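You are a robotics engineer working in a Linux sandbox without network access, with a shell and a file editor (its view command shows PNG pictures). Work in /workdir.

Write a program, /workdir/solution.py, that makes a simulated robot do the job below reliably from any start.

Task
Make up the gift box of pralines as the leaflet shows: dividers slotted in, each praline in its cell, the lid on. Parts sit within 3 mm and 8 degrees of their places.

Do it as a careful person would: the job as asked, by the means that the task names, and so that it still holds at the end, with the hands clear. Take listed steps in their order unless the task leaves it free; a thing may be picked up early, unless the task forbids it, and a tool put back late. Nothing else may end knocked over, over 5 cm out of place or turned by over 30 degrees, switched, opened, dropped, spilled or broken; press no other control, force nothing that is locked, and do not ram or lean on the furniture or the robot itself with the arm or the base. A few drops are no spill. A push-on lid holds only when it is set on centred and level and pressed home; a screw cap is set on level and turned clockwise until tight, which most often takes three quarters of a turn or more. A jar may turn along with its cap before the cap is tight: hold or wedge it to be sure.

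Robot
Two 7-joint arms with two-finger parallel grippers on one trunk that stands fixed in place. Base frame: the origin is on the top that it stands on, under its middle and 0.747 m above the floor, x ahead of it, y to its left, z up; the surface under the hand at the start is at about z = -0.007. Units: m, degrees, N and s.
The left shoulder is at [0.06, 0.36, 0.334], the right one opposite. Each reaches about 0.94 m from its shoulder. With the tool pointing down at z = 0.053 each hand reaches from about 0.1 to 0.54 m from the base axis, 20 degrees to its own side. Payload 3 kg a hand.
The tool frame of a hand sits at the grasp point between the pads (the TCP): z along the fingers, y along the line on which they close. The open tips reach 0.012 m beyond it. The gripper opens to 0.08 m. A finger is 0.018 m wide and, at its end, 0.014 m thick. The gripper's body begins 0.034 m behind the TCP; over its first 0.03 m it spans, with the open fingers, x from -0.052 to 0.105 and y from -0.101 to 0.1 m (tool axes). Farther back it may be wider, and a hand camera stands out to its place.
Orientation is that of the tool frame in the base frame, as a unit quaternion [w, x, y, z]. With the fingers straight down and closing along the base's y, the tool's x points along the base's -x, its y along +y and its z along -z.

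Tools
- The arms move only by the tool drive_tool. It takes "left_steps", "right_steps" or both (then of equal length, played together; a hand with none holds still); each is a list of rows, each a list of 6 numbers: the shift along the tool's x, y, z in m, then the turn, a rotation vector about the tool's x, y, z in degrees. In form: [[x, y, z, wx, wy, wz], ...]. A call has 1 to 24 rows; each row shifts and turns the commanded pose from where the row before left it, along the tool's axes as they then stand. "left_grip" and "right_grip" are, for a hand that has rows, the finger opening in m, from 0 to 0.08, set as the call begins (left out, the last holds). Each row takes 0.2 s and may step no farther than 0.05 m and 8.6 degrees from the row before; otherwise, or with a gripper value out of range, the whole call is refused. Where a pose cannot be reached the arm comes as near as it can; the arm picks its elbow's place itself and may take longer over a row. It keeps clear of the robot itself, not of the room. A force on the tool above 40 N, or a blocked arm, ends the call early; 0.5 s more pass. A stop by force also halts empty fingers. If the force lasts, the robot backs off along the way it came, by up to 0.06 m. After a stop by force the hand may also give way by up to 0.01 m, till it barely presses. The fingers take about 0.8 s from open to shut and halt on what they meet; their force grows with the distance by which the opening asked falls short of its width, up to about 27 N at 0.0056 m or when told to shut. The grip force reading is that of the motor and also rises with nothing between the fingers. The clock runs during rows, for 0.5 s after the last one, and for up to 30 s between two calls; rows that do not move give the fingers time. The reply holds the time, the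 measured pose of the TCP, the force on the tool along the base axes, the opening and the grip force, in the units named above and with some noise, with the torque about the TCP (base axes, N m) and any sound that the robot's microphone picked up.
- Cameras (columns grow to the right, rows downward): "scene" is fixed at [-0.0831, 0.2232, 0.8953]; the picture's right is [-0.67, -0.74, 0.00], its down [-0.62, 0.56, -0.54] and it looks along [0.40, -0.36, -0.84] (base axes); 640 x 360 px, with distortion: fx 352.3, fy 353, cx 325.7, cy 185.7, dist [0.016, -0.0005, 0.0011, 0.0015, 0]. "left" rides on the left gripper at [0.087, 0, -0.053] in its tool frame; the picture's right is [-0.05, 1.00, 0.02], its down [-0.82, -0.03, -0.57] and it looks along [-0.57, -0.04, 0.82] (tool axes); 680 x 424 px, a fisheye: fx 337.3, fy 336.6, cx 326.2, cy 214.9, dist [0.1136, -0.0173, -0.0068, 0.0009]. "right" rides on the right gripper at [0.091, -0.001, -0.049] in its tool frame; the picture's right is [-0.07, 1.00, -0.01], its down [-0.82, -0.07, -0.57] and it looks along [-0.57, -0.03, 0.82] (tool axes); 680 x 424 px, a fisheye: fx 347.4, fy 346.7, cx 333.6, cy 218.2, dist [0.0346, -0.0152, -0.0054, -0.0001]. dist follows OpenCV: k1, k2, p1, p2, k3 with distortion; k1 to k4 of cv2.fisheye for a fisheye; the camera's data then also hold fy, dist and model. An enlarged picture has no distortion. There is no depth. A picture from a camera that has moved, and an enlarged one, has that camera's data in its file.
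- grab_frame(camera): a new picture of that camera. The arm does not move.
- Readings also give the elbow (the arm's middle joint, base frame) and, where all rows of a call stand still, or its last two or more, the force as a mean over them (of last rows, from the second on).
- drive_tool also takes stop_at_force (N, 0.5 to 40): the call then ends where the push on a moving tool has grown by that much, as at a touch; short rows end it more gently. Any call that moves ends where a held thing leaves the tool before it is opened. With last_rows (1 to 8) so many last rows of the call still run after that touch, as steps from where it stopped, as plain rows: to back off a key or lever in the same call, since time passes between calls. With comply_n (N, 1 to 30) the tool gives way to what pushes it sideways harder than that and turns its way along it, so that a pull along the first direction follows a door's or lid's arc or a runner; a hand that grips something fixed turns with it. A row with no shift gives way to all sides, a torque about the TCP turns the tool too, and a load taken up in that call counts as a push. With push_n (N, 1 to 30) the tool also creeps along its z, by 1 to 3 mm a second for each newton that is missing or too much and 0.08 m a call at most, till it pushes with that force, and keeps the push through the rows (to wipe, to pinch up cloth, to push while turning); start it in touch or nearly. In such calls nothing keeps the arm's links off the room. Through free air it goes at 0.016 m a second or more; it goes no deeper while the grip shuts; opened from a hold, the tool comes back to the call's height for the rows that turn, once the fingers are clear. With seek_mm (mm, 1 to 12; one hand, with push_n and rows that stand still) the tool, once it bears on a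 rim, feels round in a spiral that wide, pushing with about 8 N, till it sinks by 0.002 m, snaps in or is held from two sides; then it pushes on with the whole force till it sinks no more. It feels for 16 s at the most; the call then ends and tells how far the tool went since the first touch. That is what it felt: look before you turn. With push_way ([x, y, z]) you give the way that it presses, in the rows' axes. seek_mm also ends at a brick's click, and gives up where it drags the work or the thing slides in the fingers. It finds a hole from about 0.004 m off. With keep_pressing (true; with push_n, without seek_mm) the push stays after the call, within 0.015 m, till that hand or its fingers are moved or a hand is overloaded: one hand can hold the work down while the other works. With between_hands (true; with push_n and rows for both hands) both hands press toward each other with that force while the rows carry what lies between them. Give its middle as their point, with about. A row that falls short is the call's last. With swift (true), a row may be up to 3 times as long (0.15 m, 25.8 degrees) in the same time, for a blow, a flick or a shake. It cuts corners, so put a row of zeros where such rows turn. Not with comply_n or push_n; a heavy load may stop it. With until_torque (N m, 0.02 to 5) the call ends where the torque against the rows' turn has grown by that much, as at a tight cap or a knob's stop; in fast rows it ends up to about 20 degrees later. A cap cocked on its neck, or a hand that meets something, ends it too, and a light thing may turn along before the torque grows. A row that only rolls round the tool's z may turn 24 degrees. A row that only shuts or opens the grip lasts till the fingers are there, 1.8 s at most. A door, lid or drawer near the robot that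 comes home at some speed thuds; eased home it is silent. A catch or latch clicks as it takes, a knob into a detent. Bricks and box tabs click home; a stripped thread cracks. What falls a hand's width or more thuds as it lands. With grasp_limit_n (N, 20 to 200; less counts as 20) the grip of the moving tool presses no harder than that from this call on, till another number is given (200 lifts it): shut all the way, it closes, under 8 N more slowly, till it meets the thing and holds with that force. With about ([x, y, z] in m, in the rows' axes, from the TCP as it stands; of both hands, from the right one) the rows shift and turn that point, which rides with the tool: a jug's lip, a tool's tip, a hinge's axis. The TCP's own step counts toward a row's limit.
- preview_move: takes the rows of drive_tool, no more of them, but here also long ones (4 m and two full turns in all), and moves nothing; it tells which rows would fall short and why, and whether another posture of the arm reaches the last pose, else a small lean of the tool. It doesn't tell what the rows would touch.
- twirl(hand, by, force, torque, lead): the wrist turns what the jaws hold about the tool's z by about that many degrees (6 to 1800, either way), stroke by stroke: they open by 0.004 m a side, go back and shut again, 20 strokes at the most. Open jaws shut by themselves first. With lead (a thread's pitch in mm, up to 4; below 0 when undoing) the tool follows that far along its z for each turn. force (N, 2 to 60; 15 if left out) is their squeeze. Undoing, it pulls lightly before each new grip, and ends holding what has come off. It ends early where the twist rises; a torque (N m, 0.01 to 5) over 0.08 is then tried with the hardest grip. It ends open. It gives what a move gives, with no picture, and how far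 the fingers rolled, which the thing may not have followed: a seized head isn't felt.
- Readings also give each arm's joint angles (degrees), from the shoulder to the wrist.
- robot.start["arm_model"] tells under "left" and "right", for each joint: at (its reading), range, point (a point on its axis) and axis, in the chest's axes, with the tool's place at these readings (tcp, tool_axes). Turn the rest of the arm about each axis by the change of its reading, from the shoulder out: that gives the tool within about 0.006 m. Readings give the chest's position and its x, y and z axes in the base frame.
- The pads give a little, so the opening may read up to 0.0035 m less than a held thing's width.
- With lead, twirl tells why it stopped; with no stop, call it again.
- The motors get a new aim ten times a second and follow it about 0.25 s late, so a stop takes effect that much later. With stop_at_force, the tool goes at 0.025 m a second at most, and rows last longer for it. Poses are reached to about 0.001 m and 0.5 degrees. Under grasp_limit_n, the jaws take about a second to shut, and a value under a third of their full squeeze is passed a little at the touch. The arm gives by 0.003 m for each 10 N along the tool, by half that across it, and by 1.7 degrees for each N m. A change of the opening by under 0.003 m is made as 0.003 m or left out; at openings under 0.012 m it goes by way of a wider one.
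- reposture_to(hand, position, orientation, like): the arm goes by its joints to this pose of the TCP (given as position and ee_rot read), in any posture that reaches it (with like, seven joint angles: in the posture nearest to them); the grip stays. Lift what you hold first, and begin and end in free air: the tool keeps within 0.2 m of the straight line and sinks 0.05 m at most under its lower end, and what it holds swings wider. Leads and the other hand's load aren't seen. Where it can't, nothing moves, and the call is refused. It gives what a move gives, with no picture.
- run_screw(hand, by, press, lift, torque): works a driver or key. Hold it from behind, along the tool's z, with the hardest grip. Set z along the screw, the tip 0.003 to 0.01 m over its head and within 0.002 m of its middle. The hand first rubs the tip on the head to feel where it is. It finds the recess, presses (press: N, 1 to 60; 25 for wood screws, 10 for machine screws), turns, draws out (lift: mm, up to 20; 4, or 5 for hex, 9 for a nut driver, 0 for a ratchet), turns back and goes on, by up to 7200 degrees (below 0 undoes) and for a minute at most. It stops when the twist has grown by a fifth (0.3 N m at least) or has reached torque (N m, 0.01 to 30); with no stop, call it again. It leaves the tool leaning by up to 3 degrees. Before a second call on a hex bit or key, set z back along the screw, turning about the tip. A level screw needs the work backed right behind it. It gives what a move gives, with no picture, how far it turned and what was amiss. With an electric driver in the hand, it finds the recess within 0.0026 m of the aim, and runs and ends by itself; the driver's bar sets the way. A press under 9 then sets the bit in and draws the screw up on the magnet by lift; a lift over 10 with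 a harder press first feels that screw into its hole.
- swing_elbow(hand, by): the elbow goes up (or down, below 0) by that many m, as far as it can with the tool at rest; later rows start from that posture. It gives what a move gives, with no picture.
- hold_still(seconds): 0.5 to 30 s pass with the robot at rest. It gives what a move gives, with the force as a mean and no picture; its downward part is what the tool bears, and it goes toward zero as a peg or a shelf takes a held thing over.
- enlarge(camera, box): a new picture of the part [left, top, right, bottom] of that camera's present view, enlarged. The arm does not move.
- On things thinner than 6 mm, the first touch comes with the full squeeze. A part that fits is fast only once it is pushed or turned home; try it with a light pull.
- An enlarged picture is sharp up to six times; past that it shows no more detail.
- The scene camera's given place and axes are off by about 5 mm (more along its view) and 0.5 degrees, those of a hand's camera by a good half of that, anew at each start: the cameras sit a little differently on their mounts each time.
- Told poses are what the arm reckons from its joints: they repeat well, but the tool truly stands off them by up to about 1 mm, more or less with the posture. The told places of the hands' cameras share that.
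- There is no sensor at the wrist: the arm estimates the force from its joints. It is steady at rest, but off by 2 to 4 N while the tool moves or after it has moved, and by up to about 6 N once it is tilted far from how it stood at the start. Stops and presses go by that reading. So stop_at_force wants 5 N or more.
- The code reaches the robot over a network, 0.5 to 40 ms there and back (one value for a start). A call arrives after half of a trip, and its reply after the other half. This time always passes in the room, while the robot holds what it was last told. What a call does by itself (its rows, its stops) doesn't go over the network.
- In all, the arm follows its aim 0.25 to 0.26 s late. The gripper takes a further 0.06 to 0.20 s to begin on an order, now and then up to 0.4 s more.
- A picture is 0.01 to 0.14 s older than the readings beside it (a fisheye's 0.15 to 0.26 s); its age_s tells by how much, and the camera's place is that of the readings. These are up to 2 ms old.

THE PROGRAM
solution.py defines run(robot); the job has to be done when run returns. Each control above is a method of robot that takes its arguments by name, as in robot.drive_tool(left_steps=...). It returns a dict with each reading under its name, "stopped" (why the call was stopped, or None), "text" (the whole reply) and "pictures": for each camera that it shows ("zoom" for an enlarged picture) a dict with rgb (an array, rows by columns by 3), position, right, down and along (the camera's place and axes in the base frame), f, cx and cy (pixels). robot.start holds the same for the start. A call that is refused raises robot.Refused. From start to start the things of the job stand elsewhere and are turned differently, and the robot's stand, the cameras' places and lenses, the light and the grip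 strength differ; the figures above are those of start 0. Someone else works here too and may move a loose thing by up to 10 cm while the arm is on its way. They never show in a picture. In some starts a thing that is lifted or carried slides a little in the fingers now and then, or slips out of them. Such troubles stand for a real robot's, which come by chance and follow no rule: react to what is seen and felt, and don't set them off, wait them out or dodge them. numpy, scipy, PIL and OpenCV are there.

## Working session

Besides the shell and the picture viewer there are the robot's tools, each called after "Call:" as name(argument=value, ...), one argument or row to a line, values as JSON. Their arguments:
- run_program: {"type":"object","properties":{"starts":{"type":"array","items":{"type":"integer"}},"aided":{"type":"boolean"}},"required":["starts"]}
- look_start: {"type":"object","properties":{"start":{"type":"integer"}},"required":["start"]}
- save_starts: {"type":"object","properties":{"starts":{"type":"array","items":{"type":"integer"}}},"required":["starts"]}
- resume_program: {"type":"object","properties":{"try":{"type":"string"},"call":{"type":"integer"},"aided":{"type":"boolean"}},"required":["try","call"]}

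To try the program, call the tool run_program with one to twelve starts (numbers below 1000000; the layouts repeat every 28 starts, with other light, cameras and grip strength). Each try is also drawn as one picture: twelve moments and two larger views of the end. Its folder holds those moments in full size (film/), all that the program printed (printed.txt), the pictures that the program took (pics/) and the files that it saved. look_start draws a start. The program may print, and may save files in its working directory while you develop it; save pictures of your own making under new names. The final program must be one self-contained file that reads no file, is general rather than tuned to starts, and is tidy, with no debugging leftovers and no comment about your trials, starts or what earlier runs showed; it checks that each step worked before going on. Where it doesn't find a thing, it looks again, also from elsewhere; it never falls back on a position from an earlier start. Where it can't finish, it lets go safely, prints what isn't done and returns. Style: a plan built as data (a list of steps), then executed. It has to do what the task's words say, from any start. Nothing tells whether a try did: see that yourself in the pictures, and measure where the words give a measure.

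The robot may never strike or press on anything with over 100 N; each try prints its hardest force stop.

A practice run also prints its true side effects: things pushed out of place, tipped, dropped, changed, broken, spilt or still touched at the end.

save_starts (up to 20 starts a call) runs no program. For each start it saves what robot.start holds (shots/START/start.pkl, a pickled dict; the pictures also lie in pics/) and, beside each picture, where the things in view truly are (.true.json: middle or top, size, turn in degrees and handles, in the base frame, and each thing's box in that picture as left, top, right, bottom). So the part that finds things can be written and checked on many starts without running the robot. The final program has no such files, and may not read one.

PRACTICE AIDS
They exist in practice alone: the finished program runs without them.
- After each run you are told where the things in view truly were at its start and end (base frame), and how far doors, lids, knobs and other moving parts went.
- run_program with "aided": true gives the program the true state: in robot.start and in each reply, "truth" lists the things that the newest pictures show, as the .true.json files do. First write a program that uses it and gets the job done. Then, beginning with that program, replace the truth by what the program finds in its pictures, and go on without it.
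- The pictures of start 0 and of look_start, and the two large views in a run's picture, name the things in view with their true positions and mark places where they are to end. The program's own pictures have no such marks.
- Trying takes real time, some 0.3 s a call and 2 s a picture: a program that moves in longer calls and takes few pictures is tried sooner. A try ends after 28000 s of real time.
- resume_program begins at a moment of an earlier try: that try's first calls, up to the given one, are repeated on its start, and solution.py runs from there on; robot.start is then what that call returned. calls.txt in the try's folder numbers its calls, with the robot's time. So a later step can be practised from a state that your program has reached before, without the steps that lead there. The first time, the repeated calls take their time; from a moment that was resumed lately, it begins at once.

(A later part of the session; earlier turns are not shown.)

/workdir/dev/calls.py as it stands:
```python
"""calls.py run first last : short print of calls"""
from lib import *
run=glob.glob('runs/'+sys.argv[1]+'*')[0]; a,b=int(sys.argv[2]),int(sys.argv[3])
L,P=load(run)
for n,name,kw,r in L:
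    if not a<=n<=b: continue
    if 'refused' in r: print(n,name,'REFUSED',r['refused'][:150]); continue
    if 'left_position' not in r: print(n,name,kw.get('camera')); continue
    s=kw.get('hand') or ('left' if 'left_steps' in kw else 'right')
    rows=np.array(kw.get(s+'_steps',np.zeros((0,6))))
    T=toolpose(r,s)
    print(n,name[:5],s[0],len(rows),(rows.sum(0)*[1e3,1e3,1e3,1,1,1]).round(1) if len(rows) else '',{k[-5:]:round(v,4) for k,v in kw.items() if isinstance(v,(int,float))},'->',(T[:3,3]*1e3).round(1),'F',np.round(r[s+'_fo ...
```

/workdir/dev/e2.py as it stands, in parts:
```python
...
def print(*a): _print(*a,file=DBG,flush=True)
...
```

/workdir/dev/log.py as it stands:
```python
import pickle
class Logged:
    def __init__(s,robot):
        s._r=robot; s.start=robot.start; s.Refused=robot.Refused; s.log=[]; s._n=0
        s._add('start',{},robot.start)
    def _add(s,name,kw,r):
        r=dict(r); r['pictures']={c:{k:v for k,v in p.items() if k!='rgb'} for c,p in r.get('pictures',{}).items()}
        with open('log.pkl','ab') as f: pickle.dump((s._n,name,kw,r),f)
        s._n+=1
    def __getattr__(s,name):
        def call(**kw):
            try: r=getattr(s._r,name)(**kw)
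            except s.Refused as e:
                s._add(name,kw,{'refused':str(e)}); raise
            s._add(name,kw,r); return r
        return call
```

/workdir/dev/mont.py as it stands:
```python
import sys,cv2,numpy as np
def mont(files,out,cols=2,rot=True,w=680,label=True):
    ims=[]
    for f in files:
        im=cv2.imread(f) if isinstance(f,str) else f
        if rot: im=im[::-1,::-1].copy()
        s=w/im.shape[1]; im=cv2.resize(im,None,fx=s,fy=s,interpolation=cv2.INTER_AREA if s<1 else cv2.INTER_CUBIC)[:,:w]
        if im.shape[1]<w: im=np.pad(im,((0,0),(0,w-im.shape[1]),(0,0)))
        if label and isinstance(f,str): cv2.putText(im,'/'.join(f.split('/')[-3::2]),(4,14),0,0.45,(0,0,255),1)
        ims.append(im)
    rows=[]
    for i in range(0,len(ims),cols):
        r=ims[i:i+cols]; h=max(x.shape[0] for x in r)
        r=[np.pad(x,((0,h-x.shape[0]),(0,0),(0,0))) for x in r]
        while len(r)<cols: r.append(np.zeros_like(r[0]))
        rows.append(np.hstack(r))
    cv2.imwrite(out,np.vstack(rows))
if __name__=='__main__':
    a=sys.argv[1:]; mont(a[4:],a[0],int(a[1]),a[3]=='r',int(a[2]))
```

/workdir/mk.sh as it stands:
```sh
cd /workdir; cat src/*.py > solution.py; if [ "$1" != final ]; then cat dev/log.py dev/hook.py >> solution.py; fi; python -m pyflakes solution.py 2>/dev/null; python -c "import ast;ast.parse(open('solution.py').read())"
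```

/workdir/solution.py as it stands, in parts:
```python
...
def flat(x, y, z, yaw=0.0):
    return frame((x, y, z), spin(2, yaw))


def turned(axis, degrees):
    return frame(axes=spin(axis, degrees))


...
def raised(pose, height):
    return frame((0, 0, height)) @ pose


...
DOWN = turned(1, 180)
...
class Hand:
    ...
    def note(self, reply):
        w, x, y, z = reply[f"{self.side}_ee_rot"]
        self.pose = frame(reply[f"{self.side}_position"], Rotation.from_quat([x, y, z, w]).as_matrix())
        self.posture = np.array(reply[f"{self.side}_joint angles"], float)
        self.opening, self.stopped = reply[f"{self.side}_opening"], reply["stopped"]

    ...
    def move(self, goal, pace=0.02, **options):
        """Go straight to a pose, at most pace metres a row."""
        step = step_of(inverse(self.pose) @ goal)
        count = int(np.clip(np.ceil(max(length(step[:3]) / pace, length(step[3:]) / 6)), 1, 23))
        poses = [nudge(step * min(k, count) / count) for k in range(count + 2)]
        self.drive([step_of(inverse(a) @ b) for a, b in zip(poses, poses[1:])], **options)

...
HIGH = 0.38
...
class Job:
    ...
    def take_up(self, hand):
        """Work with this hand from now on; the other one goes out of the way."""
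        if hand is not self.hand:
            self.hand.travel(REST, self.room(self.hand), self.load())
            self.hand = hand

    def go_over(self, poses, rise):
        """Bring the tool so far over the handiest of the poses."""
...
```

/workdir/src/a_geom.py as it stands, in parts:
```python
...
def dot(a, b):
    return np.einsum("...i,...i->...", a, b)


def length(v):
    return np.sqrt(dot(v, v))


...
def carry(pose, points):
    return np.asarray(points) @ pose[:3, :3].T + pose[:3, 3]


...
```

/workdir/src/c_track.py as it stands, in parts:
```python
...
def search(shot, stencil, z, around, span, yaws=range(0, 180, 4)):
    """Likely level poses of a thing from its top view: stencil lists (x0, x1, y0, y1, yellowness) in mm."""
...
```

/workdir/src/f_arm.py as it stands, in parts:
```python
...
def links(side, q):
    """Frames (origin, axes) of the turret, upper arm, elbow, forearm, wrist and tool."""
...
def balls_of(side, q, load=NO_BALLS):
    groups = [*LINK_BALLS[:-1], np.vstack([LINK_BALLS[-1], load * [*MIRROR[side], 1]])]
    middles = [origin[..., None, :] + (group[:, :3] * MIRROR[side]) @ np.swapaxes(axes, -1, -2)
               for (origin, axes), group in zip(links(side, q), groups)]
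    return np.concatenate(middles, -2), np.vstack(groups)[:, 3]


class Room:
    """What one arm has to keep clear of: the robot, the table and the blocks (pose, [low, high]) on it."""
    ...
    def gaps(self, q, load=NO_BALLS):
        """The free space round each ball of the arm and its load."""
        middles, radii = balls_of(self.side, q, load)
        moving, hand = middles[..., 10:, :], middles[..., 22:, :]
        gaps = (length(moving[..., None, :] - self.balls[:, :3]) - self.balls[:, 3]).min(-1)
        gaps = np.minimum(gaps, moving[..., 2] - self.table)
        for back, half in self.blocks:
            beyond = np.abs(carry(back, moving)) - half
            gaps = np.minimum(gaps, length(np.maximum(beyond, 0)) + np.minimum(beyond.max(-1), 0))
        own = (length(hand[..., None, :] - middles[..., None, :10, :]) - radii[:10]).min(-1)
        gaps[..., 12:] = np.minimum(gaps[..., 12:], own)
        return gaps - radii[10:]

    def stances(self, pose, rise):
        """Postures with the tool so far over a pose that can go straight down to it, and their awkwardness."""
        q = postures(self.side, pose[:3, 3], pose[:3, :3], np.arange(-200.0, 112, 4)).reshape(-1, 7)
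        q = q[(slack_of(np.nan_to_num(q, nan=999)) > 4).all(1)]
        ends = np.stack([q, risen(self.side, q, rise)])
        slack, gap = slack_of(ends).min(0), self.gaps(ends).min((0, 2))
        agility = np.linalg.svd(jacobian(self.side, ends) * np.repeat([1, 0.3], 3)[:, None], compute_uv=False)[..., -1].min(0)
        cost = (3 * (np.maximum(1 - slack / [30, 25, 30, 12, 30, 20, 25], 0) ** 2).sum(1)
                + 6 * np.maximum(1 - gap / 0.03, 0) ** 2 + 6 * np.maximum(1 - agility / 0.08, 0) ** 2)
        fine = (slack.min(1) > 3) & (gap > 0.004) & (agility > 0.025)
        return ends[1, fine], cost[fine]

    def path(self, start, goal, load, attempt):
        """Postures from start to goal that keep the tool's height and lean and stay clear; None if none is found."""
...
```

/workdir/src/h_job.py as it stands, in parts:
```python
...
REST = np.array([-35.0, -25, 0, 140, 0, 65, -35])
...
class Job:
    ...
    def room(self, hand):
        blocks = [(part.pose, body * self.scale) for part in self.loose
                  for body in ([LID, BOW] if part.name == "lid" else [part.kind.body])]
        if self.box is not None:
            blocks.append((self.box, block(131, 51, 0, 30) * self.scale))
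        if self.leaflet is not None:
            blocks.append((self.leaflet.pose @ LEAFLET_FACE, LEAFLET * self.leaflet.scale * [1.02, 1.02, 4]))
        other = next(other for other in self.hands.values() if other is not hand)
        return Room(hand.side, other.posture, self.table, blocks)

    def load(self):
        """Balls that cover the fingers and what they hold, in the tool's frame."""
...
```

```bash
cd /workdir; cat > /tmp/x.py <<'EOF'
import sys; sys.path.insert(0,'dev')
from lib import *
L,P=load('runs/011_start27')
last=None
for n,name,kw,r in L:
    if 'right_elbow' in r and (n in (88,89,91,93,116,118,120,123,141,142,144,146)):
        q=np.array(r['right_joint angles']); lk=links('right',q)
        room=Room('right',np.array(r['left_joint angles']),-0.005,[])
        g=room.gaps(q)
        print(n,name[:5],q.round(),r['right_elbow'],lk[4][0].round(3),'gap %.3f ball %d'%(g[:15].min(),g[:15].argmin()+10))
print(L[146][3]['left_joint angles'],L[146][3]['left_position'],L[146][3]['left_elbow'])
EOF
python /tmp/x.py; ls runs/011_start27 runs/011_start27/film
```

```text
88 repos [ 37.  67.  46.  71. -49.  62. -92.] [0.274, -0.1239, 0.4061] [0.352 0.237 0.273] gap 0.080 ball 22
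89 drive [ 37.  67.  46.  71. -49.  62. -93.] [0.2749, -0.125, 0.4061] [0.354 0.235 0.272] gap 0.083 ball 22
91 drive [ 38.  69.  45.  70. -49.  60. -93.] [0.275, -0.1211, 0.391] [0.355 0.235 0.245] gap 0.094 ball 22
93 drive [ 39.  71.  43.  68. -50.  59. -93.] [0.2729, -0.116, 0.379] [0.354 0.236 0.225] gap 0.102 ball 22
116 drive [ 48.  71.  37.  55. -39.  64. -98.] [0.236, -0.0881, 0.3749] [0.345 0.275 0.27 ] gap 0.066 ball 21
118 drive [  50.   74.   36.   52.  -39.   64. -100.] [0.2319, -0.0827, 0.356] [0.344 0.277 0.245] gap 0.070 ball 21
120 drive [  50.   77.   36.   50.  -40.   63. -100.] [0.228, -0.0801, 0.342] [0.343 0.277 0.225] gap 0.076 ball 21
123 drive [ 49.  71.  37.  54. -39.  65. -99.] [0.234, -0.086, 0.373] [0.345 0.276 0.27 ] gap 0.065 ball 21
141 repos [ 70.  71.   9.  48. -47.  60. -84.] [0.16, -0.0499, 0.3581] [0.253 0.314 0.244] gap 0.029 ball 22
142 drive [ 70.  71.   9.  48. -47.  60. -84.] [0.159, -0.0499, 0.3579] [0.253 0.315 0.246] gap 0.030 ball 22
144 drive [ 60.  80.  35.  43. -73.  67. -80.] [0.1801, -0.056, 0.325] [0.26  0.315 0.223] gap 0.039 ball 22
146 drive [ 60.  80.  35.  43. -73.  67. -80.] [0.1801, -0.056, 0.325] [0.26  0.315 0.224] gap 0.039 ball 22
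[-33.5, -24.9, -1.1, 139.9, -0.8, 65.2, -34.3] [0.3984, 0.5954, 0.3607] [0.0101, 0.329, 0.6552]
runs/011_start27:
calls.txt
dbg.txt
film
film.png
fits.pkl
log.pkl
pics
printed.txt
solution.py

runs/011_start27/film:
00_0s.png
01_12s.png
02_38s.png
03_49s.png
04_60s.png
05_77s.png
06_89s.png
07_107s.png
08_120s.png
09_134s.png
10_153s.png
11_155s.png
```

```bash
cd /workdir; cat > dev/probe_body.py <<'EOF'
def run(robot):
    robot=Logged(robot)
    job=Job(robot); out=open('probe.txt','w')
    for hand in job.hands.values(): hand.move(raised(hand.pose,max(HIGH-hand.pose[2,3],0)),grip=0.04)
    job.take_up(job.hands['right']); h=job.hand
    tests=[]
    for yaw,lean in ((0,0),(0,22),(0,42),(60,0),(-60,0),(90,0),(-90,0),(40,22),(-40,22),(140,0),(140,-18)):
        tests.append(((0.3,-0.36),(-0.24,0),yaw,lean))
    for yaw,lean in ((0,0),(60,0),(60,22),(60,42),(120,0)):
        tests.append(((0.2,-0.13),(-0.12,-0.2),yaw,lean))
    for yaw,lean in ((0,0),(0,30),(90,0),(-60,0),(45,20)):
        tests.append(((0.3,0),(-0.24,0),yaw,lean))
    for x in (0.2,0.27,0.34,0.41):
      for yaw,lean in ((0,0),(0,22),(90,0)):
        tests.append(((x,0.08 if x<0.3 else 0.2),(0,0.36),yaw,lean))
    for p,d,yaw,lean in tests:
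        try: job.go_over([flat(*p,0.09,yaw)@DOWN@turned(1,lean)],0)
        except Setback as e: print(p,d,yaw,lean,e,file=out); continue
        start=h.pose
        row=np.r_[h.pose[:3,:3].T@[*d,0],0,0,0]/24
        r=robot.drive_tool(right_steps=[row.tolist()]*24); h.note(r)
        why=[v for k,v in r.items() if 'out of reach' in k]
        print(robot._n-1,'|',p,d,yaw,lean,'|',r['stopped'],why,file=out,flush=True)
        h.move(start,0.04)
EOF
cat src/*.py dev/log.py dev/probe_body.py > solution.py
```

```text
(no output)
```

Call:
run_program(
  starts=[27],
  aided=true,
)

```text
start 27: the program ran to its end; ended at 314 s after 195 calls; force stops 0; side effects: none; picture: runs/012_start27/film.png
truly, at the start (base frame, m): long praline box middle [0.298, 0.109, 0.003], turned 172.0 degrees; long gold divider middle [0.452, 0.363, 0.009], turned -90.0 degrees; short gold divider middle [0.379, 0.441, 0.009], turned -90.0 degrees; short gold divider middle [0.379, 0.402, 0.009], turned -90.0 degrees; short gold divider middle [0.379, 0.363, 0.009], turned -90.0 degrees; short gold divider middle [0.379, 0.324, 0.009], turned -90.0 degrees; short gold divider middle [0.379, 0.285, 0.009], turned -90.0 degrees; dark praline middle [0.242, -0.269, 0.012], turned -172.0 degrees; white praline middle [0.361, -0.167, 0.012], turned -74.0 degrees; cherry praline middle [0.238, -0.183, 0.012], turned 15.0 degrees; pistachio praline middle [0.355, -0.347, 0.012], turned 176.0 degrees; milk praline middle [0.242, -0.223, 0.012], turned -3.0 degrees; orange praline middle [0.323, -0.24, 0.012], turned -156.0 degrees; dark praline middle [0.305, -0.17, 0.012], turned -146.0 degrees; white praline middle [0.338, -0.297, 0.012], turned 90.0 degrees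; cherry praline middle [0.229, -0.342, 0.012], turned 23.0 degrees
truly, at the end (base frame, m): long praline box middle [0.298, 0.109, 0.003], turned 172.0 degrees; long gold divider middle [0.452, 0.363, 0.009], turned -90.0 degrees; short gold divider middle [0.379, 0.441, 0.009], turned -90.0 degrees; short gold divider middle [0.379, 0.402, 0.009], turned -90.0 degrees; short gold divider middle [0.379, 0.363, 0.009], turned -90.0 degrees; short gold divider middle [0.379, 0.324, 0.009], turned -90.0 degrees; short gold divider middle [0.379, 0.285, 0.009], turned -90.0 degrees; white praline middle [0.361, -0.167, 0.012], turned -74.0 degrees; orange praline middle [0.323, -0.24, 0.012], turned -156.0 degrees; dark praline middle [0.305, -0.17, 0.012], turned -146.0 degrees; white praline middle [0.338, -0.297, 0.012], turned 90.0 degrees; pistachio praline middle [0.289, -0.215, 0.012], turned 138.0 degrees; milk praline middle [0.286, -0.276, 0.012], turned -133.0 degrees; orange praline middle [0.292, -0.326, 0.012], turned 137.0 degrees; blue box lid middle [0.588, 0.262, 0.022], turned -90.0 degrees; divider rack middle [0.398, 0.363, 0.001], turned -90.0 degrees
```

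```bash
cd /workdir; cat > dev/t_body.py <<'EOF'
from lib import *
import re
L,P=load('runs/012_start27')
def seg(a,b,c):
    t=np.clip(dot(c-a,b-a)/dot(b-a,b-a),0,1); return length(a+t*(b-a)-c)
for line in open('runs/012_start27/probe.txt'):
    if '|' not in line: print(line.strip()[:60]); continue
    n,t,why=line.split('|'); r=L[int(n)][3]
    q=np.array(r['right_joint angles']); lk=links('right',q); e,w,p=lk[2][0],lk[4][0],lk[6][0]
    m=re.search(r'\(row[^:]*: ([^;]*);',why)
    room=Room('right',np.array(r['left_joint angles']),-0.1,[]); g=room.gaps(q)
    print(t.replace(' ','',3),(m.group(1)[-22:] if m else why.strip()[:30]),'p',(p*1e3).round().astype(int),'w',(w*1e3).round().astype(int),'e',(e*1e3).round().astype(int),q.round().astype(int),'gap %.0f@%d'%(g.min()*1e3,g.argmin()+10))
EOF
python dev/t_body.py | sed 's/  */ /g'
```

```text
(0.3,-0.36)(-0.24, 0) 0 0 meet the robot's body p [ 265 -360 90] w [ 320 -291 297] e [ 165 -400 641] [ -67 12 81 164 140 -18 -129] gap 26@25
(0.3,-0.36)(-0.24, 0) 0 22 meet the robot's body p [ 243 -360 90] w [ 263 -298 305] e [ -3 -89 506] [-60 -57 89 174 67 72 -45] gap -3@12
(0.3,-0.36)(-0.24, 0) 0 42 meet the robot's body p [ 176 -360 90] w [ 265 -301 288] e [ 24 -92 517] [-65 -53 94 173 55 81 -42] gap 9@28
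(0.3,-0.36)(-0.24, 0) 60 0 meet the robot's body p [ 251 -360 90] w [ 300 -286 296] e [ 156 -402 643] [ -75 12 91 167 137 -18 -184] gap 7@25
(0.3,-0.36)(-0.24, 0) -60 0 meet the robot's body p [ 249 -361 90] w [ 314 -301 297] e [ 155 -388 645] [-72 9 84 165 148 -17 -78] gap 8@25
(0.3,-0.36)(-0.24, 0) 90 0 meet the robot's body p [ 261 -360 89] w [ 309 -433 297] e [ 163 -311 640] [-108 -14 94 165 -135 -19 32] gap 19@25
(0.3,-0.36)(-0.24, 0) -90 0 meet the robot's body p [ 263 -360 90] w [ 326 -423 296] e [ 165 -327 642] [-115 -10 103 163 -146 -18 -135] gap 27@25
(0.3,-0.36)(-0.24, 0) 40 22 meet the robot's body p [ 262 -360 90] w [ 246 -264 293] e [ -41 -101 505] [-51 -56 93 174 64 61 -71] gap -9@12
(0.3,-0.36)(-0.24, 0) -40 22 (1 is at the shoulder) p [ 251 -361 90] w [ 271 -337 313] e [ 33 -54 446] [-69 -69 90 174 80 90 -21] gap 1@12
(0.3,-0.36)(-0.24, 0) 140 0 meet the robot's body p [ 248 -361 91] w [ 318 -306 297] e [ 155 -386 646] [-72 8 82 165 151 -16 78] gap 8@25
(0.3,-0.36)(-0.24, 0) 140 -18 (1 is at the shoulder) p [ 266 -360 90] w [ 270 -329 312] e [ 27 -70 480] [ -67 -63 89 174 79 80 -198] gap 7@12
(0.2,-0.13)(-0.12, -0.2) 0 0 meet the robot's body p [ 160 -196 89] w [ 146 -110 297] e [ 131 -291 645] [-11 8 81 164 150 -16 -81] gap 11@25
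(0.2,-0.13)(-0.12, -0.2) 60 0 meet the robot's body p [ 168 -183 90] w [151 -98 297] e [ 143 -287 641] [ -5 10 75 162 147 -18 -138] gap 32@25
(0.2,-0.13)(-0.12, -0.2) 60 22 (1 is at the shoulder) p [ 153 -209 90] w [ 107 -153 302] e [-250 -283 403] [ 1 -76 95 174 76 89 -50] gap 28@20
(0.2,-0.13)(-0.12, -0.2) 60 42 meet the robot's body p [ 122 -260 90] w [ 119 -159 291] e [-145 -254 565] [ -6 -43 91 174 48 73 -37] gap 11@28
(0.2,-0.13)(-0.12, -0.2) 120 0 meet the robot's body p [ 160 -196 89] w [ 247 -183 296] e [ 81 -260 644] [ -48 -10 93 166 -143 -17 69] gap 9@25
(0.3,0)(-0.24, 0) 0 0 meet the robot's body p [115 0 90] w [143 -83 298] e [ 155 -281 636] [ 0 13 72 160 -39 20 109] gap -17@28
(0.3,0)(-0.24, 0) 0 30 None [] p [60 0 90] w [200 -77 249] e [ 380 -396 389] [-21 76 74 154 -70 53 119] gap -28@28
(0.3,0)(-0.24, 0) 90 0 meet the robot's body p [112 0 90] w [173 -63 297] e [ 335 -351 509] [-15 54 81 155 -80 54 44] gap -13@39
(0.3,0)(-0.24, 0) -60 0 meet the robot's body p [150 -1 90] w [ 86 -61 297] e [ -22 -244 628] [-21 -18 108 158 46 23 103] gap -12@22
(0.3,0)(-0.24, 0) 45 20 meet the robot's body p [81 2 91] w [ 88 -19 314] e [ 26 -237 635] [-44 -11 130 151 31 43 13] gap -12@22
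(0.2,0.08)(0, 0.36) 0 0 uld meet the other arm p [200 216 89] w [160 137 296] e [ 59 -130 566] [-82 -31 159 117 19 35 64] gap 14@25
(0.2,0.08)(0, 0.36) 0 22 uld meet the other arm p [200 187 90] w [215 130 307] e [ 82 -133 567] [-88 -30 158 116 42 52 41] gap 15@22
(0.2,0.08)(0, 0.36) 90 0 uld meet the other arm p [199 215 88] w [160 136 295] e [ 59 -130 566] [-82 -31 159 117 19 35 -26] gap 14@25
(0.27,0.08)(0, 0.36) 0 0 uld meet the other arm p [270 222 89] w [224 148 296] e [ 91 -119 552] [-91 -34 160 111 18 38 59] gap 15@22
(0.27,0.08)(0, 0.36) 0 22 (1 is at the shoulder) p [270 392 90] w [310 314 297] e [173 -54 320] [-106 -78 164 28 36 85 63] gap 10@21
(0.27,0.08)(0, 0.36) 90 0 uld meet the other arm p [271 224 90] w [225 149 297] e [ 90 -118 552] [-91 -34 160 111 18 38 -32] gap 14@22
(0.34,0.2)(0, 0.36) 0 0 uld meet the other arm p [340 348 89] w [298 271 296] e [142 -61 436] [-101 -58 164 67 16 58 61] gap -3@21
(0.34,0.2)(0, 0.36) 0 22 the arm is stretched p [341 360 91] w [373 286 301] e [210 -71 307] [-109 -83 144 22 55 91 57] gap 63@20
(0.34,0.2)(0, 0.36) 90 0 uld meet the other arm p [340 349 91] w [299 273 299] e [142 -60 435] [-101 -58 163 66 17 58 -29] gap -3@21
(0.41,0.2)(0, 0.36) 0 0 the arm is stretched p [411 365 90] w [361 292 297] e [195 -63 319] [-104 -82 136 28 44 78 56] gap 41@20
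(0.41,0.2)(0, 0.36) 0 22 the arm is stretched p [410 320 90] w [434 254 304] e [230 -82 320] [-111 -82 133 26 64 94 49] gap 115@20
(0.41,0.2)(0, 0.36) 90 0 the arm is stretched p [411 366 91] w [364 291 298] e [202 -67 312] [-106 -83 139 24 41 78 -32] gap 47@20
```

```bash
cd /workdir
python - <<'EOF'
import re
s=open('src/f_arm.py').read()
s=s.replace("+ 6 * np.maximum(1 - gap / 0.03, 0) ** 2","+ 12 * np.maximum(1 - gap / 0.06, 0) ** 2")
open('src/f_arm.py','w').write(s)
EOF
cat > /tmp/x.py <<'EOF'
import sys; sys.path.insert(0,'dev')
from lib import *
room=Room('right',REST,-0.005,[])
q,c=room.stances(flat(0.35,-0.1,0.015)@DOWN,0.045); print(c.min(), (room.gaps(q[c.argmin()])*1e3).round())
EOF
python /tmp/x.py
```

```text
0.23645334271480034 [313. 381. 386. 418. 385. 411. 406. 406. 343. 301. 273. 241. 101. 163. 216. 206. 159. 166. 107. 131. 121. 127. 104. 127. 104. 127. 104. 127. 104. 126. 103.]
```

```bash
cd /workdir; python - <<'EOF'
s=open('src/f_arm.py').read()
s=s.replace("+ 12 * np.maximum(1 - gap / 0.06, 0) ** 2","+ 6 * np.maximum(1 - gap / 0.03, 0) ** 2")
old=s[s.index('        """The free space round each ball'):s.index('    def stances')]
new='''        """The free space round each ball of the arm and its load; that toward the robot itself counts half."""
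        middles, radii = balls_of(self.side, q, load)
        moving, hand = middles[..., 10:, :], middles[..., 22:, :]
        robot = (length(moving[..., None, :] - self.balls[:, :3]) - self.balls[:, 3]).min(-1)
        own = (length(hand[..., None, :] - middles[..., None, :10, :]) - radii[:10]).min(-1)
        robot[..., 12:] = np.minimum(robot[..., 12:], own)
        things = moving[..., 2] - self.table
        for back, half in self.blocks:
            beyond = np.abs(carry(back, moving)) - half
            things = np.minimum(things, length(np.maximum(beyond, 0)) + np.minimum(beyond.max(-1), 0))
        return np.minimum(things - radii[10:], (robot - radii[10:]) / 2)

'''
s=s.replace(old,new)
open('src/f_arm.py','w').write(s)
EOF
sh mk.sh
```

```text
(no output)
```

Call:
run_program(
  starts=[27],
  aided=true,
)

```text
start 27: the program ran to its end; ended at 161 s after 163 calls; force stops 0; side effects: none; picture: runs/013_start27/film.png
truly, at the start (base frame, m): long praline box middle [0.298, 0.109, 0.003], turned 172.0 degrees; long gold divider middle [0.452, 0.363, 0.009], turned -90.0 degrees; short gold divider middle [0.379, 0.441, 0.009], turned -90.0 degrees; short gold divider middle [0.379, 0.402, 0.009], turned -90.0 degrees; short gold divider middle [0.379, 0.363, 0.009], turned -90.0 degrees; short gold divider middle [0.379, 0.324, 0.009], turned -90.0 degrees; short gold divider middle [0.379, 0.285, 0.009], turned -90.0 degrees; dark praline middle [0.242, -0.269, 0.012], turned -172.0 degrees; white praline middle [0.361, -0.167, 0.012], turned -74.0 degrees; cherry praline middle [0.238, -0.183, 0.012], turned 15.0 degrees; pistachio praline middle [0.355, -0.347, 0.012], turned 176.0 degrees; milk praline middle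 [0.242, -0.223, 0.012], turned -3.0 degrees; orange praline middle [0.323, -0.24, 0.012], turned -156.0 degrees; dark praline middle [0.305, -0.17, 0.012], turned -146.0 degrees; white praline middle [0.338, -0.297, 0.012], turned 90.0 degrees; cherry praline middle [0.229, -0.342, 0.012], turned 23.0 degrees
truly, at the end (base frame, m): long praline box middle [0.298, 0.109, 0.003], turned 172.0 degrees; long gold divider middle [0.298, 0.109, 0.005], turned 172.0 degrees; short gold divider middle [0.379, 0.441, 0.009], turned -90.0 degrees; short gold divider middle [0.379, 0.402, 0.009], turned -90.0 degrees; short gold divider middle [0.299, 0.109, 0.005], turned -8.0 degrees; short gold divider middle [0.258, 0.115, 0.005], turned -8.0 degrees; short gold divider middle [0.218, 0.12, 0.005], turned -8.0 degrees; white praline middle [0.361, -0.167, 0.012], turned -74.0 degrees; dark praline middle [0.305, -0.17, 0.012], turned -146.0 degrees; blue box lid middle [0.588, 0.262, 0.022], turned -90.0 degrees; divider rack middle [0.398, 0.363, 0.001], turned -90.0 degrees
SETBACK the right hand did not get to its place
```

```bash
cd /workdir; grep -E "^    (left|right)|!!" runs/013_start27/dbg.txt; python dev/calls.py 013 146 153 j; cat > /tmp/x.py <<'EOF'
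import sys; sys.path.insert(0,'dev')
from lib import *
for side in ('left','right'):
  room=Room(side,REST,-0.005,[])
  for p in ((0.36,0.4,0),(0.34,0.09,82),(0.34,0.12,-98)):
    q,c=room.stances(flat(p[0],p[1],0.019,p[2])@DOWN,0.045); print(side,p,len(c) and (c.min().round(2), q[c.argmin()].round()))
EOF
python /tmp/x.py
```

```text
    right [0.4493 0.359  0.0018] lean 12 [  31.   75.   52.   62.  -54.   54. -191.]
    right [0.3769 0.2834 0.0013] lean -0 [ 34.  58.  41.  84. -43.  54. -92.]
    right [0.3795 0.324  0.0029] lean -0 [ 36.  68.  48.  70. -51.  63. -92.]
    right [0.3789 0.3632 0.0027] lean -0 [ 49.  71.  36.  54. -38.  65. -99.]
    right [0.3788 0.402  0.0023] lean 32 [ 70.  71.   9.  48. -47.  59. -84.]
!! #156 pick: the right hand did not get to its place
146 repos r 0  {} -> [395.4 368.   63.9] F [-2.  0.  2.] o 0.0197  [ 59.  65.  17.  60. -49.  53. -95.]
147 repos r 0  {} -> [354.5 401.5  64.2] F [-1.  1.  0.] o 0.0197  [ 70.  71.   9.  48. -46.  60. -84.]
148 drive r 2 [ 0.7 -0.4  0.1  0.1  0.2  0.2] {} -> [354.1 401.5  65.3] F [-2.  2. -1.] o 0.0197  [ 70.  71.   9.  49. -47.  59. -83.]
149 grab_frame right
150 drive r 3 [-12.2  -0.9  22.5  -0.3  -0.2   0.1] {} -> [355.9 402.   52.1] F [-2.  0.  2.] o 0.0197  [ 70.  73.   8.  46. -47.  59. -83.]
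151 grab_frame right
152 drive r 8 [-17.2  -0.   27.1  -0.3  -0.2   0.1] {'force': 10} -> [355.3 402.4  43.3] F [-3.  0.  2.] o 0.0197  [ 63.  78.  28.  43. -67.  65. -80.]
153 drive r 6 [-12.    0.3  20.   -0.1  -0.2   0.1] {'force': 10} -> [355.4 402.4  43.3] F [-3.  0.  2.] o 0.0197  [ 63.  78.  28.  43. -67.  65. -80.]
left (0.36, 0.4, 0) (np.float64(0.06), array([ 96.,  55., -83., 164.,  86.,  54., -63.]))
left (0.34, 0.09, 82) (np.float64(0.12), array([ -30.,   29.,   64.,  151.,  -62.,   30., -188.]))
left (0.34, 0.12, -98) (np.float64(0.0), array([-53.,  61.,  79., 153., -85.,  59.,  -3.]))
right (0.36, 0.4, 0) 0
right (0.34, 0.09, 82) (np.float64(0.0), array([ 94.,  30., -34., 129.,  35.,  30., -49.]))
right (0.34, 0.12, -98) (np.float64(0.0), array([  31.,   31.,   27.,  124.,  -28.,   31., -182.]))
```

```bash
cd /workdir; python - <<'EOF'
s=open('src/h_job.py').read()
s=s.replace("return Room(hand.side, other.posture, self.table, blocks)","return Room(hand.side, other.posture if hand is self.hand else REST, self.table, blocks)")
open('src/h_job.py','w').write(s)
EOF
sh mk.sh
```

```text
(no output)
```

Call:
run_program(
  starts=[27],
  aided=true,
)

```text
start 27: the program ran to its end; ended at 320 s after 312 calls; force stops 0; side effects: pb praline6 broken; pb praline0 is still touched; picture: runs/014_start27/film.png
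truly, at the start (base frame, m): long praline box middle [0.298, 0.109, 0.003], turned 172.0 degrees; long gold divider middle [0.452, 0.363, 0.009], turned -90.0 degrees; short gold divider middle [0.379, 0.441, 0.009], turned -90.0 degrees; short gold divider middle [0.379, 0.402, 0.009], turned -90.0 degrees; short gold divider middle [0.379, 0.363, 0.009], turned -90.0 degrees; short gold divider middle [0.379, 0.324, 0.009], turned -90.0 degrees; short gold divider middle [0.379, 0.285, 0.009], turned -90.0 degrees; dark praline middle [0.242, -0.269, 0.012], turned -172.0 degrees; white praline middle [0.361, -0.167, 0.012], turned -74.0 degrees; cherry praline middle [0.238, -0.183, 0.012], turned 15.0 degrees; pistachio praline middle [0.355, -0.347, 0.012], turned 176.0 degrees; milk praline middle [0.242, -0.223, 0.012], turned -3.0 degrees; orange praline middle [0.323, -0.24, 0.012], turned -156.0 degrees; dark praline middle [0.305, -0.17, 0.012], turned -146.0 degrees; white praline middle [0.338, -0.297, 0.012], turned 90.0 degrees; cherry praline middle [0.229, -0.342, 0.012], turned 23.0 degrees
truly, at the end (base frame, m): long praline box middle [0.297, 0.108, 0.003], turned 172.0 degrees; long gold divider middle [0.297, 0.108, 0.005], turned 172.0 degrees; short gold divider middle [0.297, 0.108, 0.005], turned 172.0 degrees; short gold divider middle [0.337, 0.102, 0.005], turned 172.0 degrees; short gold divider middle [0.378, 0.097, 0.005], turned 172.0 degrees; short gold divider middle [0.256, 0.113, 0.005], turned -7.0 degrees; short gold divider middle [0.216, 0.118, 0.005], turned -8.0 degrees; dark praline middle [0.212, 0.028, 0.074], turned 177.0 degrees; white praline middle [0.359, 0.122, 0.011], turned -47.0 degrees; cherry praline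 middle [0.238, -0.183, 0.012], turned 15.0 degrees; pistachio praline middle [0.355, -0.347, 0.012], turned 176.0 degrees; milk praline middle [0.242, -0.223, 0.012], turned -3.0 degrees; orange praline middle [0.323, -0.24, 0.012], turned -156.0 degrees; dark praline middle [0.403, 0.115, 0.011], turned -139.0 degrees; white praline middle [0.237, 0.094, 0.011], turned -23.0 degrees; cherry praline middle [0.229, -0.342, 0.012], turned 23.0 degrees
SETBACK no way was found for the left arm
```

```bash
cd /workdir; grep -E "^    (left|right)|!!|^#.*(pick|place) (white|dark)" runs/014_start27/dbg.txt | cut -c1-90; n=$(grep -m1 "pick white" runs/014_start27/dbg.txt | sed 's/#\([0-9]*\).*/\1/'); python dev/calls.py 014 $n 312 | grep -v -E "repos|grab" | sed 's/  */ /g' | cut -c1-150
```

```text
    left [0.4494 0.3587 0.0022] lean -0 [-73.  29.  64. 151. -62.  30. -44.]
    right [0.3761 0.2846 0.0019] lean -0 [ 34.  58.  41.  84. -43.  54. -92.]
    right [0.3789 0.3236 0.003 ] lean -0 [ 36.  68.  48.  71. -51.  63. -92.]
    left [0.3785 0.4412 0.0023] lean -0 [-112.   66.   80.  156.  -89.   65.   41.]
    left [0.3779 0.4006 0.0025] lean -0 [-103.   53.   80.  157.  -83.   53.   48.]
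    left [0.3778 0.3599 0.0024] lean -0 [-102.   73.   81.  158.  -92.   71.   54.]
#216 pick white cpu 14
    left [ 0.359  -0.1669 -0.0013] lean -0 [ 11.  51.  54. 110. -55.  49.  14.]
#226 place white cpu 15
#239 pick white cpu 15
    left [ 0.3366 -0.2977 -0.0014] lean -10 [ 23.  65.  55.  88. -54.  51. -28.]
#251 place white cpu 16
#263 pick dark cpu 16
    left [ 0.3032 -0.1698 -0.0012] lean -0 [   3.   63.   68.  114.  -72.   61. -133.]
#276 place dark cpu 17
#287 pick dark cpu 17
    left [ 0.2403 -0.2693 -0.0013] lean -10 [  22.   76.   72.   89.  -66.   76. -116.]
#298 place dark cpu 19
!! #305 place: no way was found for the left arm
216 drive l 1 [0. 0. 0. 0. 0. 0.] {'_grip': 0.038} -> [376.7 79.9 70.9] F [-0. -1. -2.] o 0.0377 
218 drive l 2 [ 2.8 4.5 3.3 0.1 -0.2 -0. ] {} -> [ 358.6 -166.3 70.8] F [-1. -1. 2.] o 0.0377 
220 drive l 3 [-1.3 1.8 25.5 -0.1 0.2 -0. ] {} -> [ 361. -167.3 44.7] F [-1. 1. 2.] o 0.0377 
222 drive l 5 [-0.6 -0.6 19.3 -0.1 0.2 -0. ] {'force': 10} -> [ 360.4 -168.1 25.7] F [-0. 0. 1.] o 0.0377 
223 drive l 1 [0. 0. 0. 0. 0. 0.] {'mit_n': 20, '_grip': 0.0} -> [ 360.3 -168.3 25.7] F [-1. 0. -0.] o 0.0221 
224 drive l 6 [ 0.4 0. -45. 0. 0. 0. ] {} -> [ 359.8 -168.2 70.5] F [ 1. 1. -1.] o 0.0218 
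228 drive l 3 [ 6.7 14.6 8.2 0. -0.3 -0.1] {} -> [362.5 122.1 69.7] F [ 0. -0. -1.] o 0.0214 
230 drive l 4 [ 1.3 -1.3 24.5 0.3 0.1 -0.1] {} -> [360.1 122.5 45.5] F [ 0. -1. -1.] o 0.0214 
232 drive l 2 [-0.6 1. 3.6 0.3 0.3 -0.1] {} -> [361.6 122.5 42. ] F [-0. 0. 0.] o 0.0214 
233 drive l 2 [ 0.3 -0.2 0.1 -0.2 0.3 -0.1] {} -> [361.6 122.3 42. ] F [-1. 0. 0.] o 0.0214 
234 drive l 2 [ 0.4 -0.1 0.1 -0. -0.1 0.4] {} -> [361.2 122.9 41.8] F [-0. 0. -0.] o 0.0214 
235 drive l 7 [-0.5 -0.1 17.7 -0. -0.1 -0.1] {'force': 7} -> [361.4 122.5 25.4] F [-0. -1. 1.] o 0.0214 stopped in row 7 (left hand): the force on the
236 drive l 1 [0. 0. 0. 0. 0. 0.] {'_grip': 0.0314} -> [361.4 122.5 25.3] F [-0. -1. 0.] o 0.0316 
237 drive l 6 [ 0.7 -0. -45. 0. 0. 0. ] {} -> [361.6 122.1 70.1] F [ 1. 0. -2.] o 0.0316 
239 drive l 1 [0. 0. 0. 0. 0. 0.] {'_grip': 0.038} -> [361.6 122. 70. ] F [ 0. 0. -2.] o 0.0374 
242 drive l 2 [ 3.6 1.1 2.6 -0. -0.1 -0.1] {} -> [ 337.3 -296. 70.7] F [-1. 1. -0.] o 0.0374 
244 drive l 3 [ 3.9 0.3 24.6 0.1 -0. -0. ] {} -> [ 336.4 -296.7 45.9] F [-1. -0. 2.] o 0.0374 
246 drive l 6 [ 3.9 0.9 19.9 0.1 -0. -0.1] {'force': 10} -> [ 338.1 -297.2 25.2] F [-0. 0. 0.] o 0.0374 
247 drive l 2 [-0.1 -0.8 -0.4 0. -0.1 0.4] {'force': 10} -> [ 337.5 -296.2 25.2] F [0. 1. 1.] o 0.0374 
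248 drive l 1 [0. 0. 0. 0. 0. 0.] {'mit_n': 20, '_grip': 0.0} -> [ 337.5 -296.4 25.3] F [ 0. -0. 1.] o 0.0221 
249 drive l 6 [ -7.8 -0. -44.3 0. 0. 0. ] {} -> [ 337. -297. 70.8] F [-0. -0. 0.] o 0.0207 
254 drive l 3 [-0.9 -9.1 16. -0.2 0.2 -0.1] {} -> [236.4 95.1 68.8] F [ 0. 1. -0.] o 0.0207 
256 drive l 4 [ 5.5 -0.8 24.4 0.2 0. -0.1] {} -> [237.9 94.7 43.9] F [ 1. -0. 1.] o 0.0207 
258 drive l 2 [ 1. 0.1 2.7 0.2 0.1 -0.1] {} -> [238.5 94. 41.1] F [-1. 0. -1.] o 0.0207 
259 drive l 7 [ 2.6 0.2 17.7 0.2 0.1 -0.2] {'force': 7} -> [238.6 94.6 25.8] F [-0. 0. 3.] o 0.0207 stopped in row 7 (left hand): the force on the too
260 drive l 1 [0. 0. 0. 0. 0. 0.] {'_grip': 0.0307} -> [238.7 94.6 25.9] F [0. 0. 2.] o 0.0306 
261 drive l 6 [ -7.6 -0.4 -44.3 0. 0. 0. ] {} -> [238.4 95. 70.6] F [-1. -0. 0.] o 0.0306 
263 drive l 1 [0. 0. 0. 0. 0. 0.] {'_grip': 0.038} -> [238.4 95. 70.5] F [-1. -1. 0.] o 0.0377 
266 drive l 2 [-1.1 -4.5 5.5 0.2 0.1 -0.1] {} -> [ 303.1 -169. 70.2] F [-0. -0. 0.] o 0.0377 
268 drive l 3 [ 1.1 -1.5 24.6 -0.4 0.1 -0.1] {} -> [ 304.8 -169.4 44.9] F [-0. 1. 1.] o 0.0377 
270 drive l 5 [ 0.4 -0.3 19.5 0.2 -0.3 -0.1] {'force': 10} -> [ 305.4 -169.5 25.6] F [ 0. -0. 2.] o 0.0377 
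271 drive l 2 [0.1 0.2 0.2 0.2 0.1 0.4] {'force': 10} -> [ 305.5 -169.6 25.6] F [ 0. -0. 0.] o 0.0377 
272 drive l 2 [-0. 0.2 0.2 -0.3 0.2 -0.1] {'force': 10} -> [ 305.6 -169.3 25.6] F [ 0. -1. -1.] o 0.0377 
273 drive l 1 [0. 0. 0. 0. 0. 0.] {'mit_n': 20, '_grip': 0.0} -> [ 305.4 -169.3 25.5] F [ 0. -1. -1.] o 0.0207 
274 drive l 6 [ 0.2 0.2 -45. 0. 0. 0. ] {} -> [ 305.1 -169. 70.2] F [-0. 0. -1.] o 0.0197 
278 drive l 3 [ -6.1 -11.2 7.6 0.2 -0. -0.1] {} -> [401.5 114.2 69.1] F [ 0. 0. -0.] o 0.0197 
280 drive l 4 [ 0.1 -0.4 25.1 -0.4 0.4 -0.2] {} -> [402.2 113.9 44. ] F [ 0. -0. -0.] o 0.0197 
282 drive l 2 [-0.6 -0.1 2.9 0.1 0.7 -0.1] {} -> [402. 114.8 40.7] F [-0. 1. 0.] o 0.0197 
283 drive l 7 [-0.1 0.2 17.5 0.2 -0.2 0.2] {'force': 7} -> [402.4 114.7 25.1] F [ 1. 1. -0.] o 0.0197 stopped in row 7 (left hand): the force on the t
284 drive l 1 [0. 0. 0. 0. 0. 0.] {'_grip': 0.0297} -> [402.5 114.8 25.1] F [ 1. 1. -1.] o 0.0296 
285 drive l 6 [ 0.8 0.3 -45. 0. 0. 0. ] {} -> [402.5 114.9 70. ] F [ 1. 1. -0.] o 0.0296 
287 drive l 1 [0. 0. 0. 0. 0. 0.] {'_grip': 0.038} -> [402.5 114.9 69.9] F [1. 1. 0.] o 0.0377 
290 drive l 2 [ 1.2 -1.8 3.3 0. -0.1 -0. ] {} -> [ 240.9 -270.4 71.5] F [-1. 1. -0.] o 0.0377 
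292 drive l 3 [ 5.4 -1.8 25.2 -0. 0.3 0.1] {} -> [ 242.7 -269.1 45.6] F [-1. 0. 1.] o 0.0377 
294 drive l 5 [ 3.4 -0.1 19. 0.2 -0.2 -0. ] {'force': 10} -> [ 243.3 -269.2 26.2] F [0. 1. 0.] o 0.0377 
295 drive l 1 [0. 0. 0. 0. 0. 0.] {'mit_n': 20, '_grip': 0.0} -> [ 243.1 -269.1 26.1] F [-1. -0. 1.] o 0.0221 
296 drive l 6 [ -7.9 -0.4 -44.3 0. 0. 0. ] {} -> [ 242.7 -268.6 71.6] F [-1. -2. -1.] o 0.0214 
309 hold_ r 0 {'conds': 2} -> [ 398.6 -595.6 360. ] F [-5. -0. 2.] o 0.0129 
```

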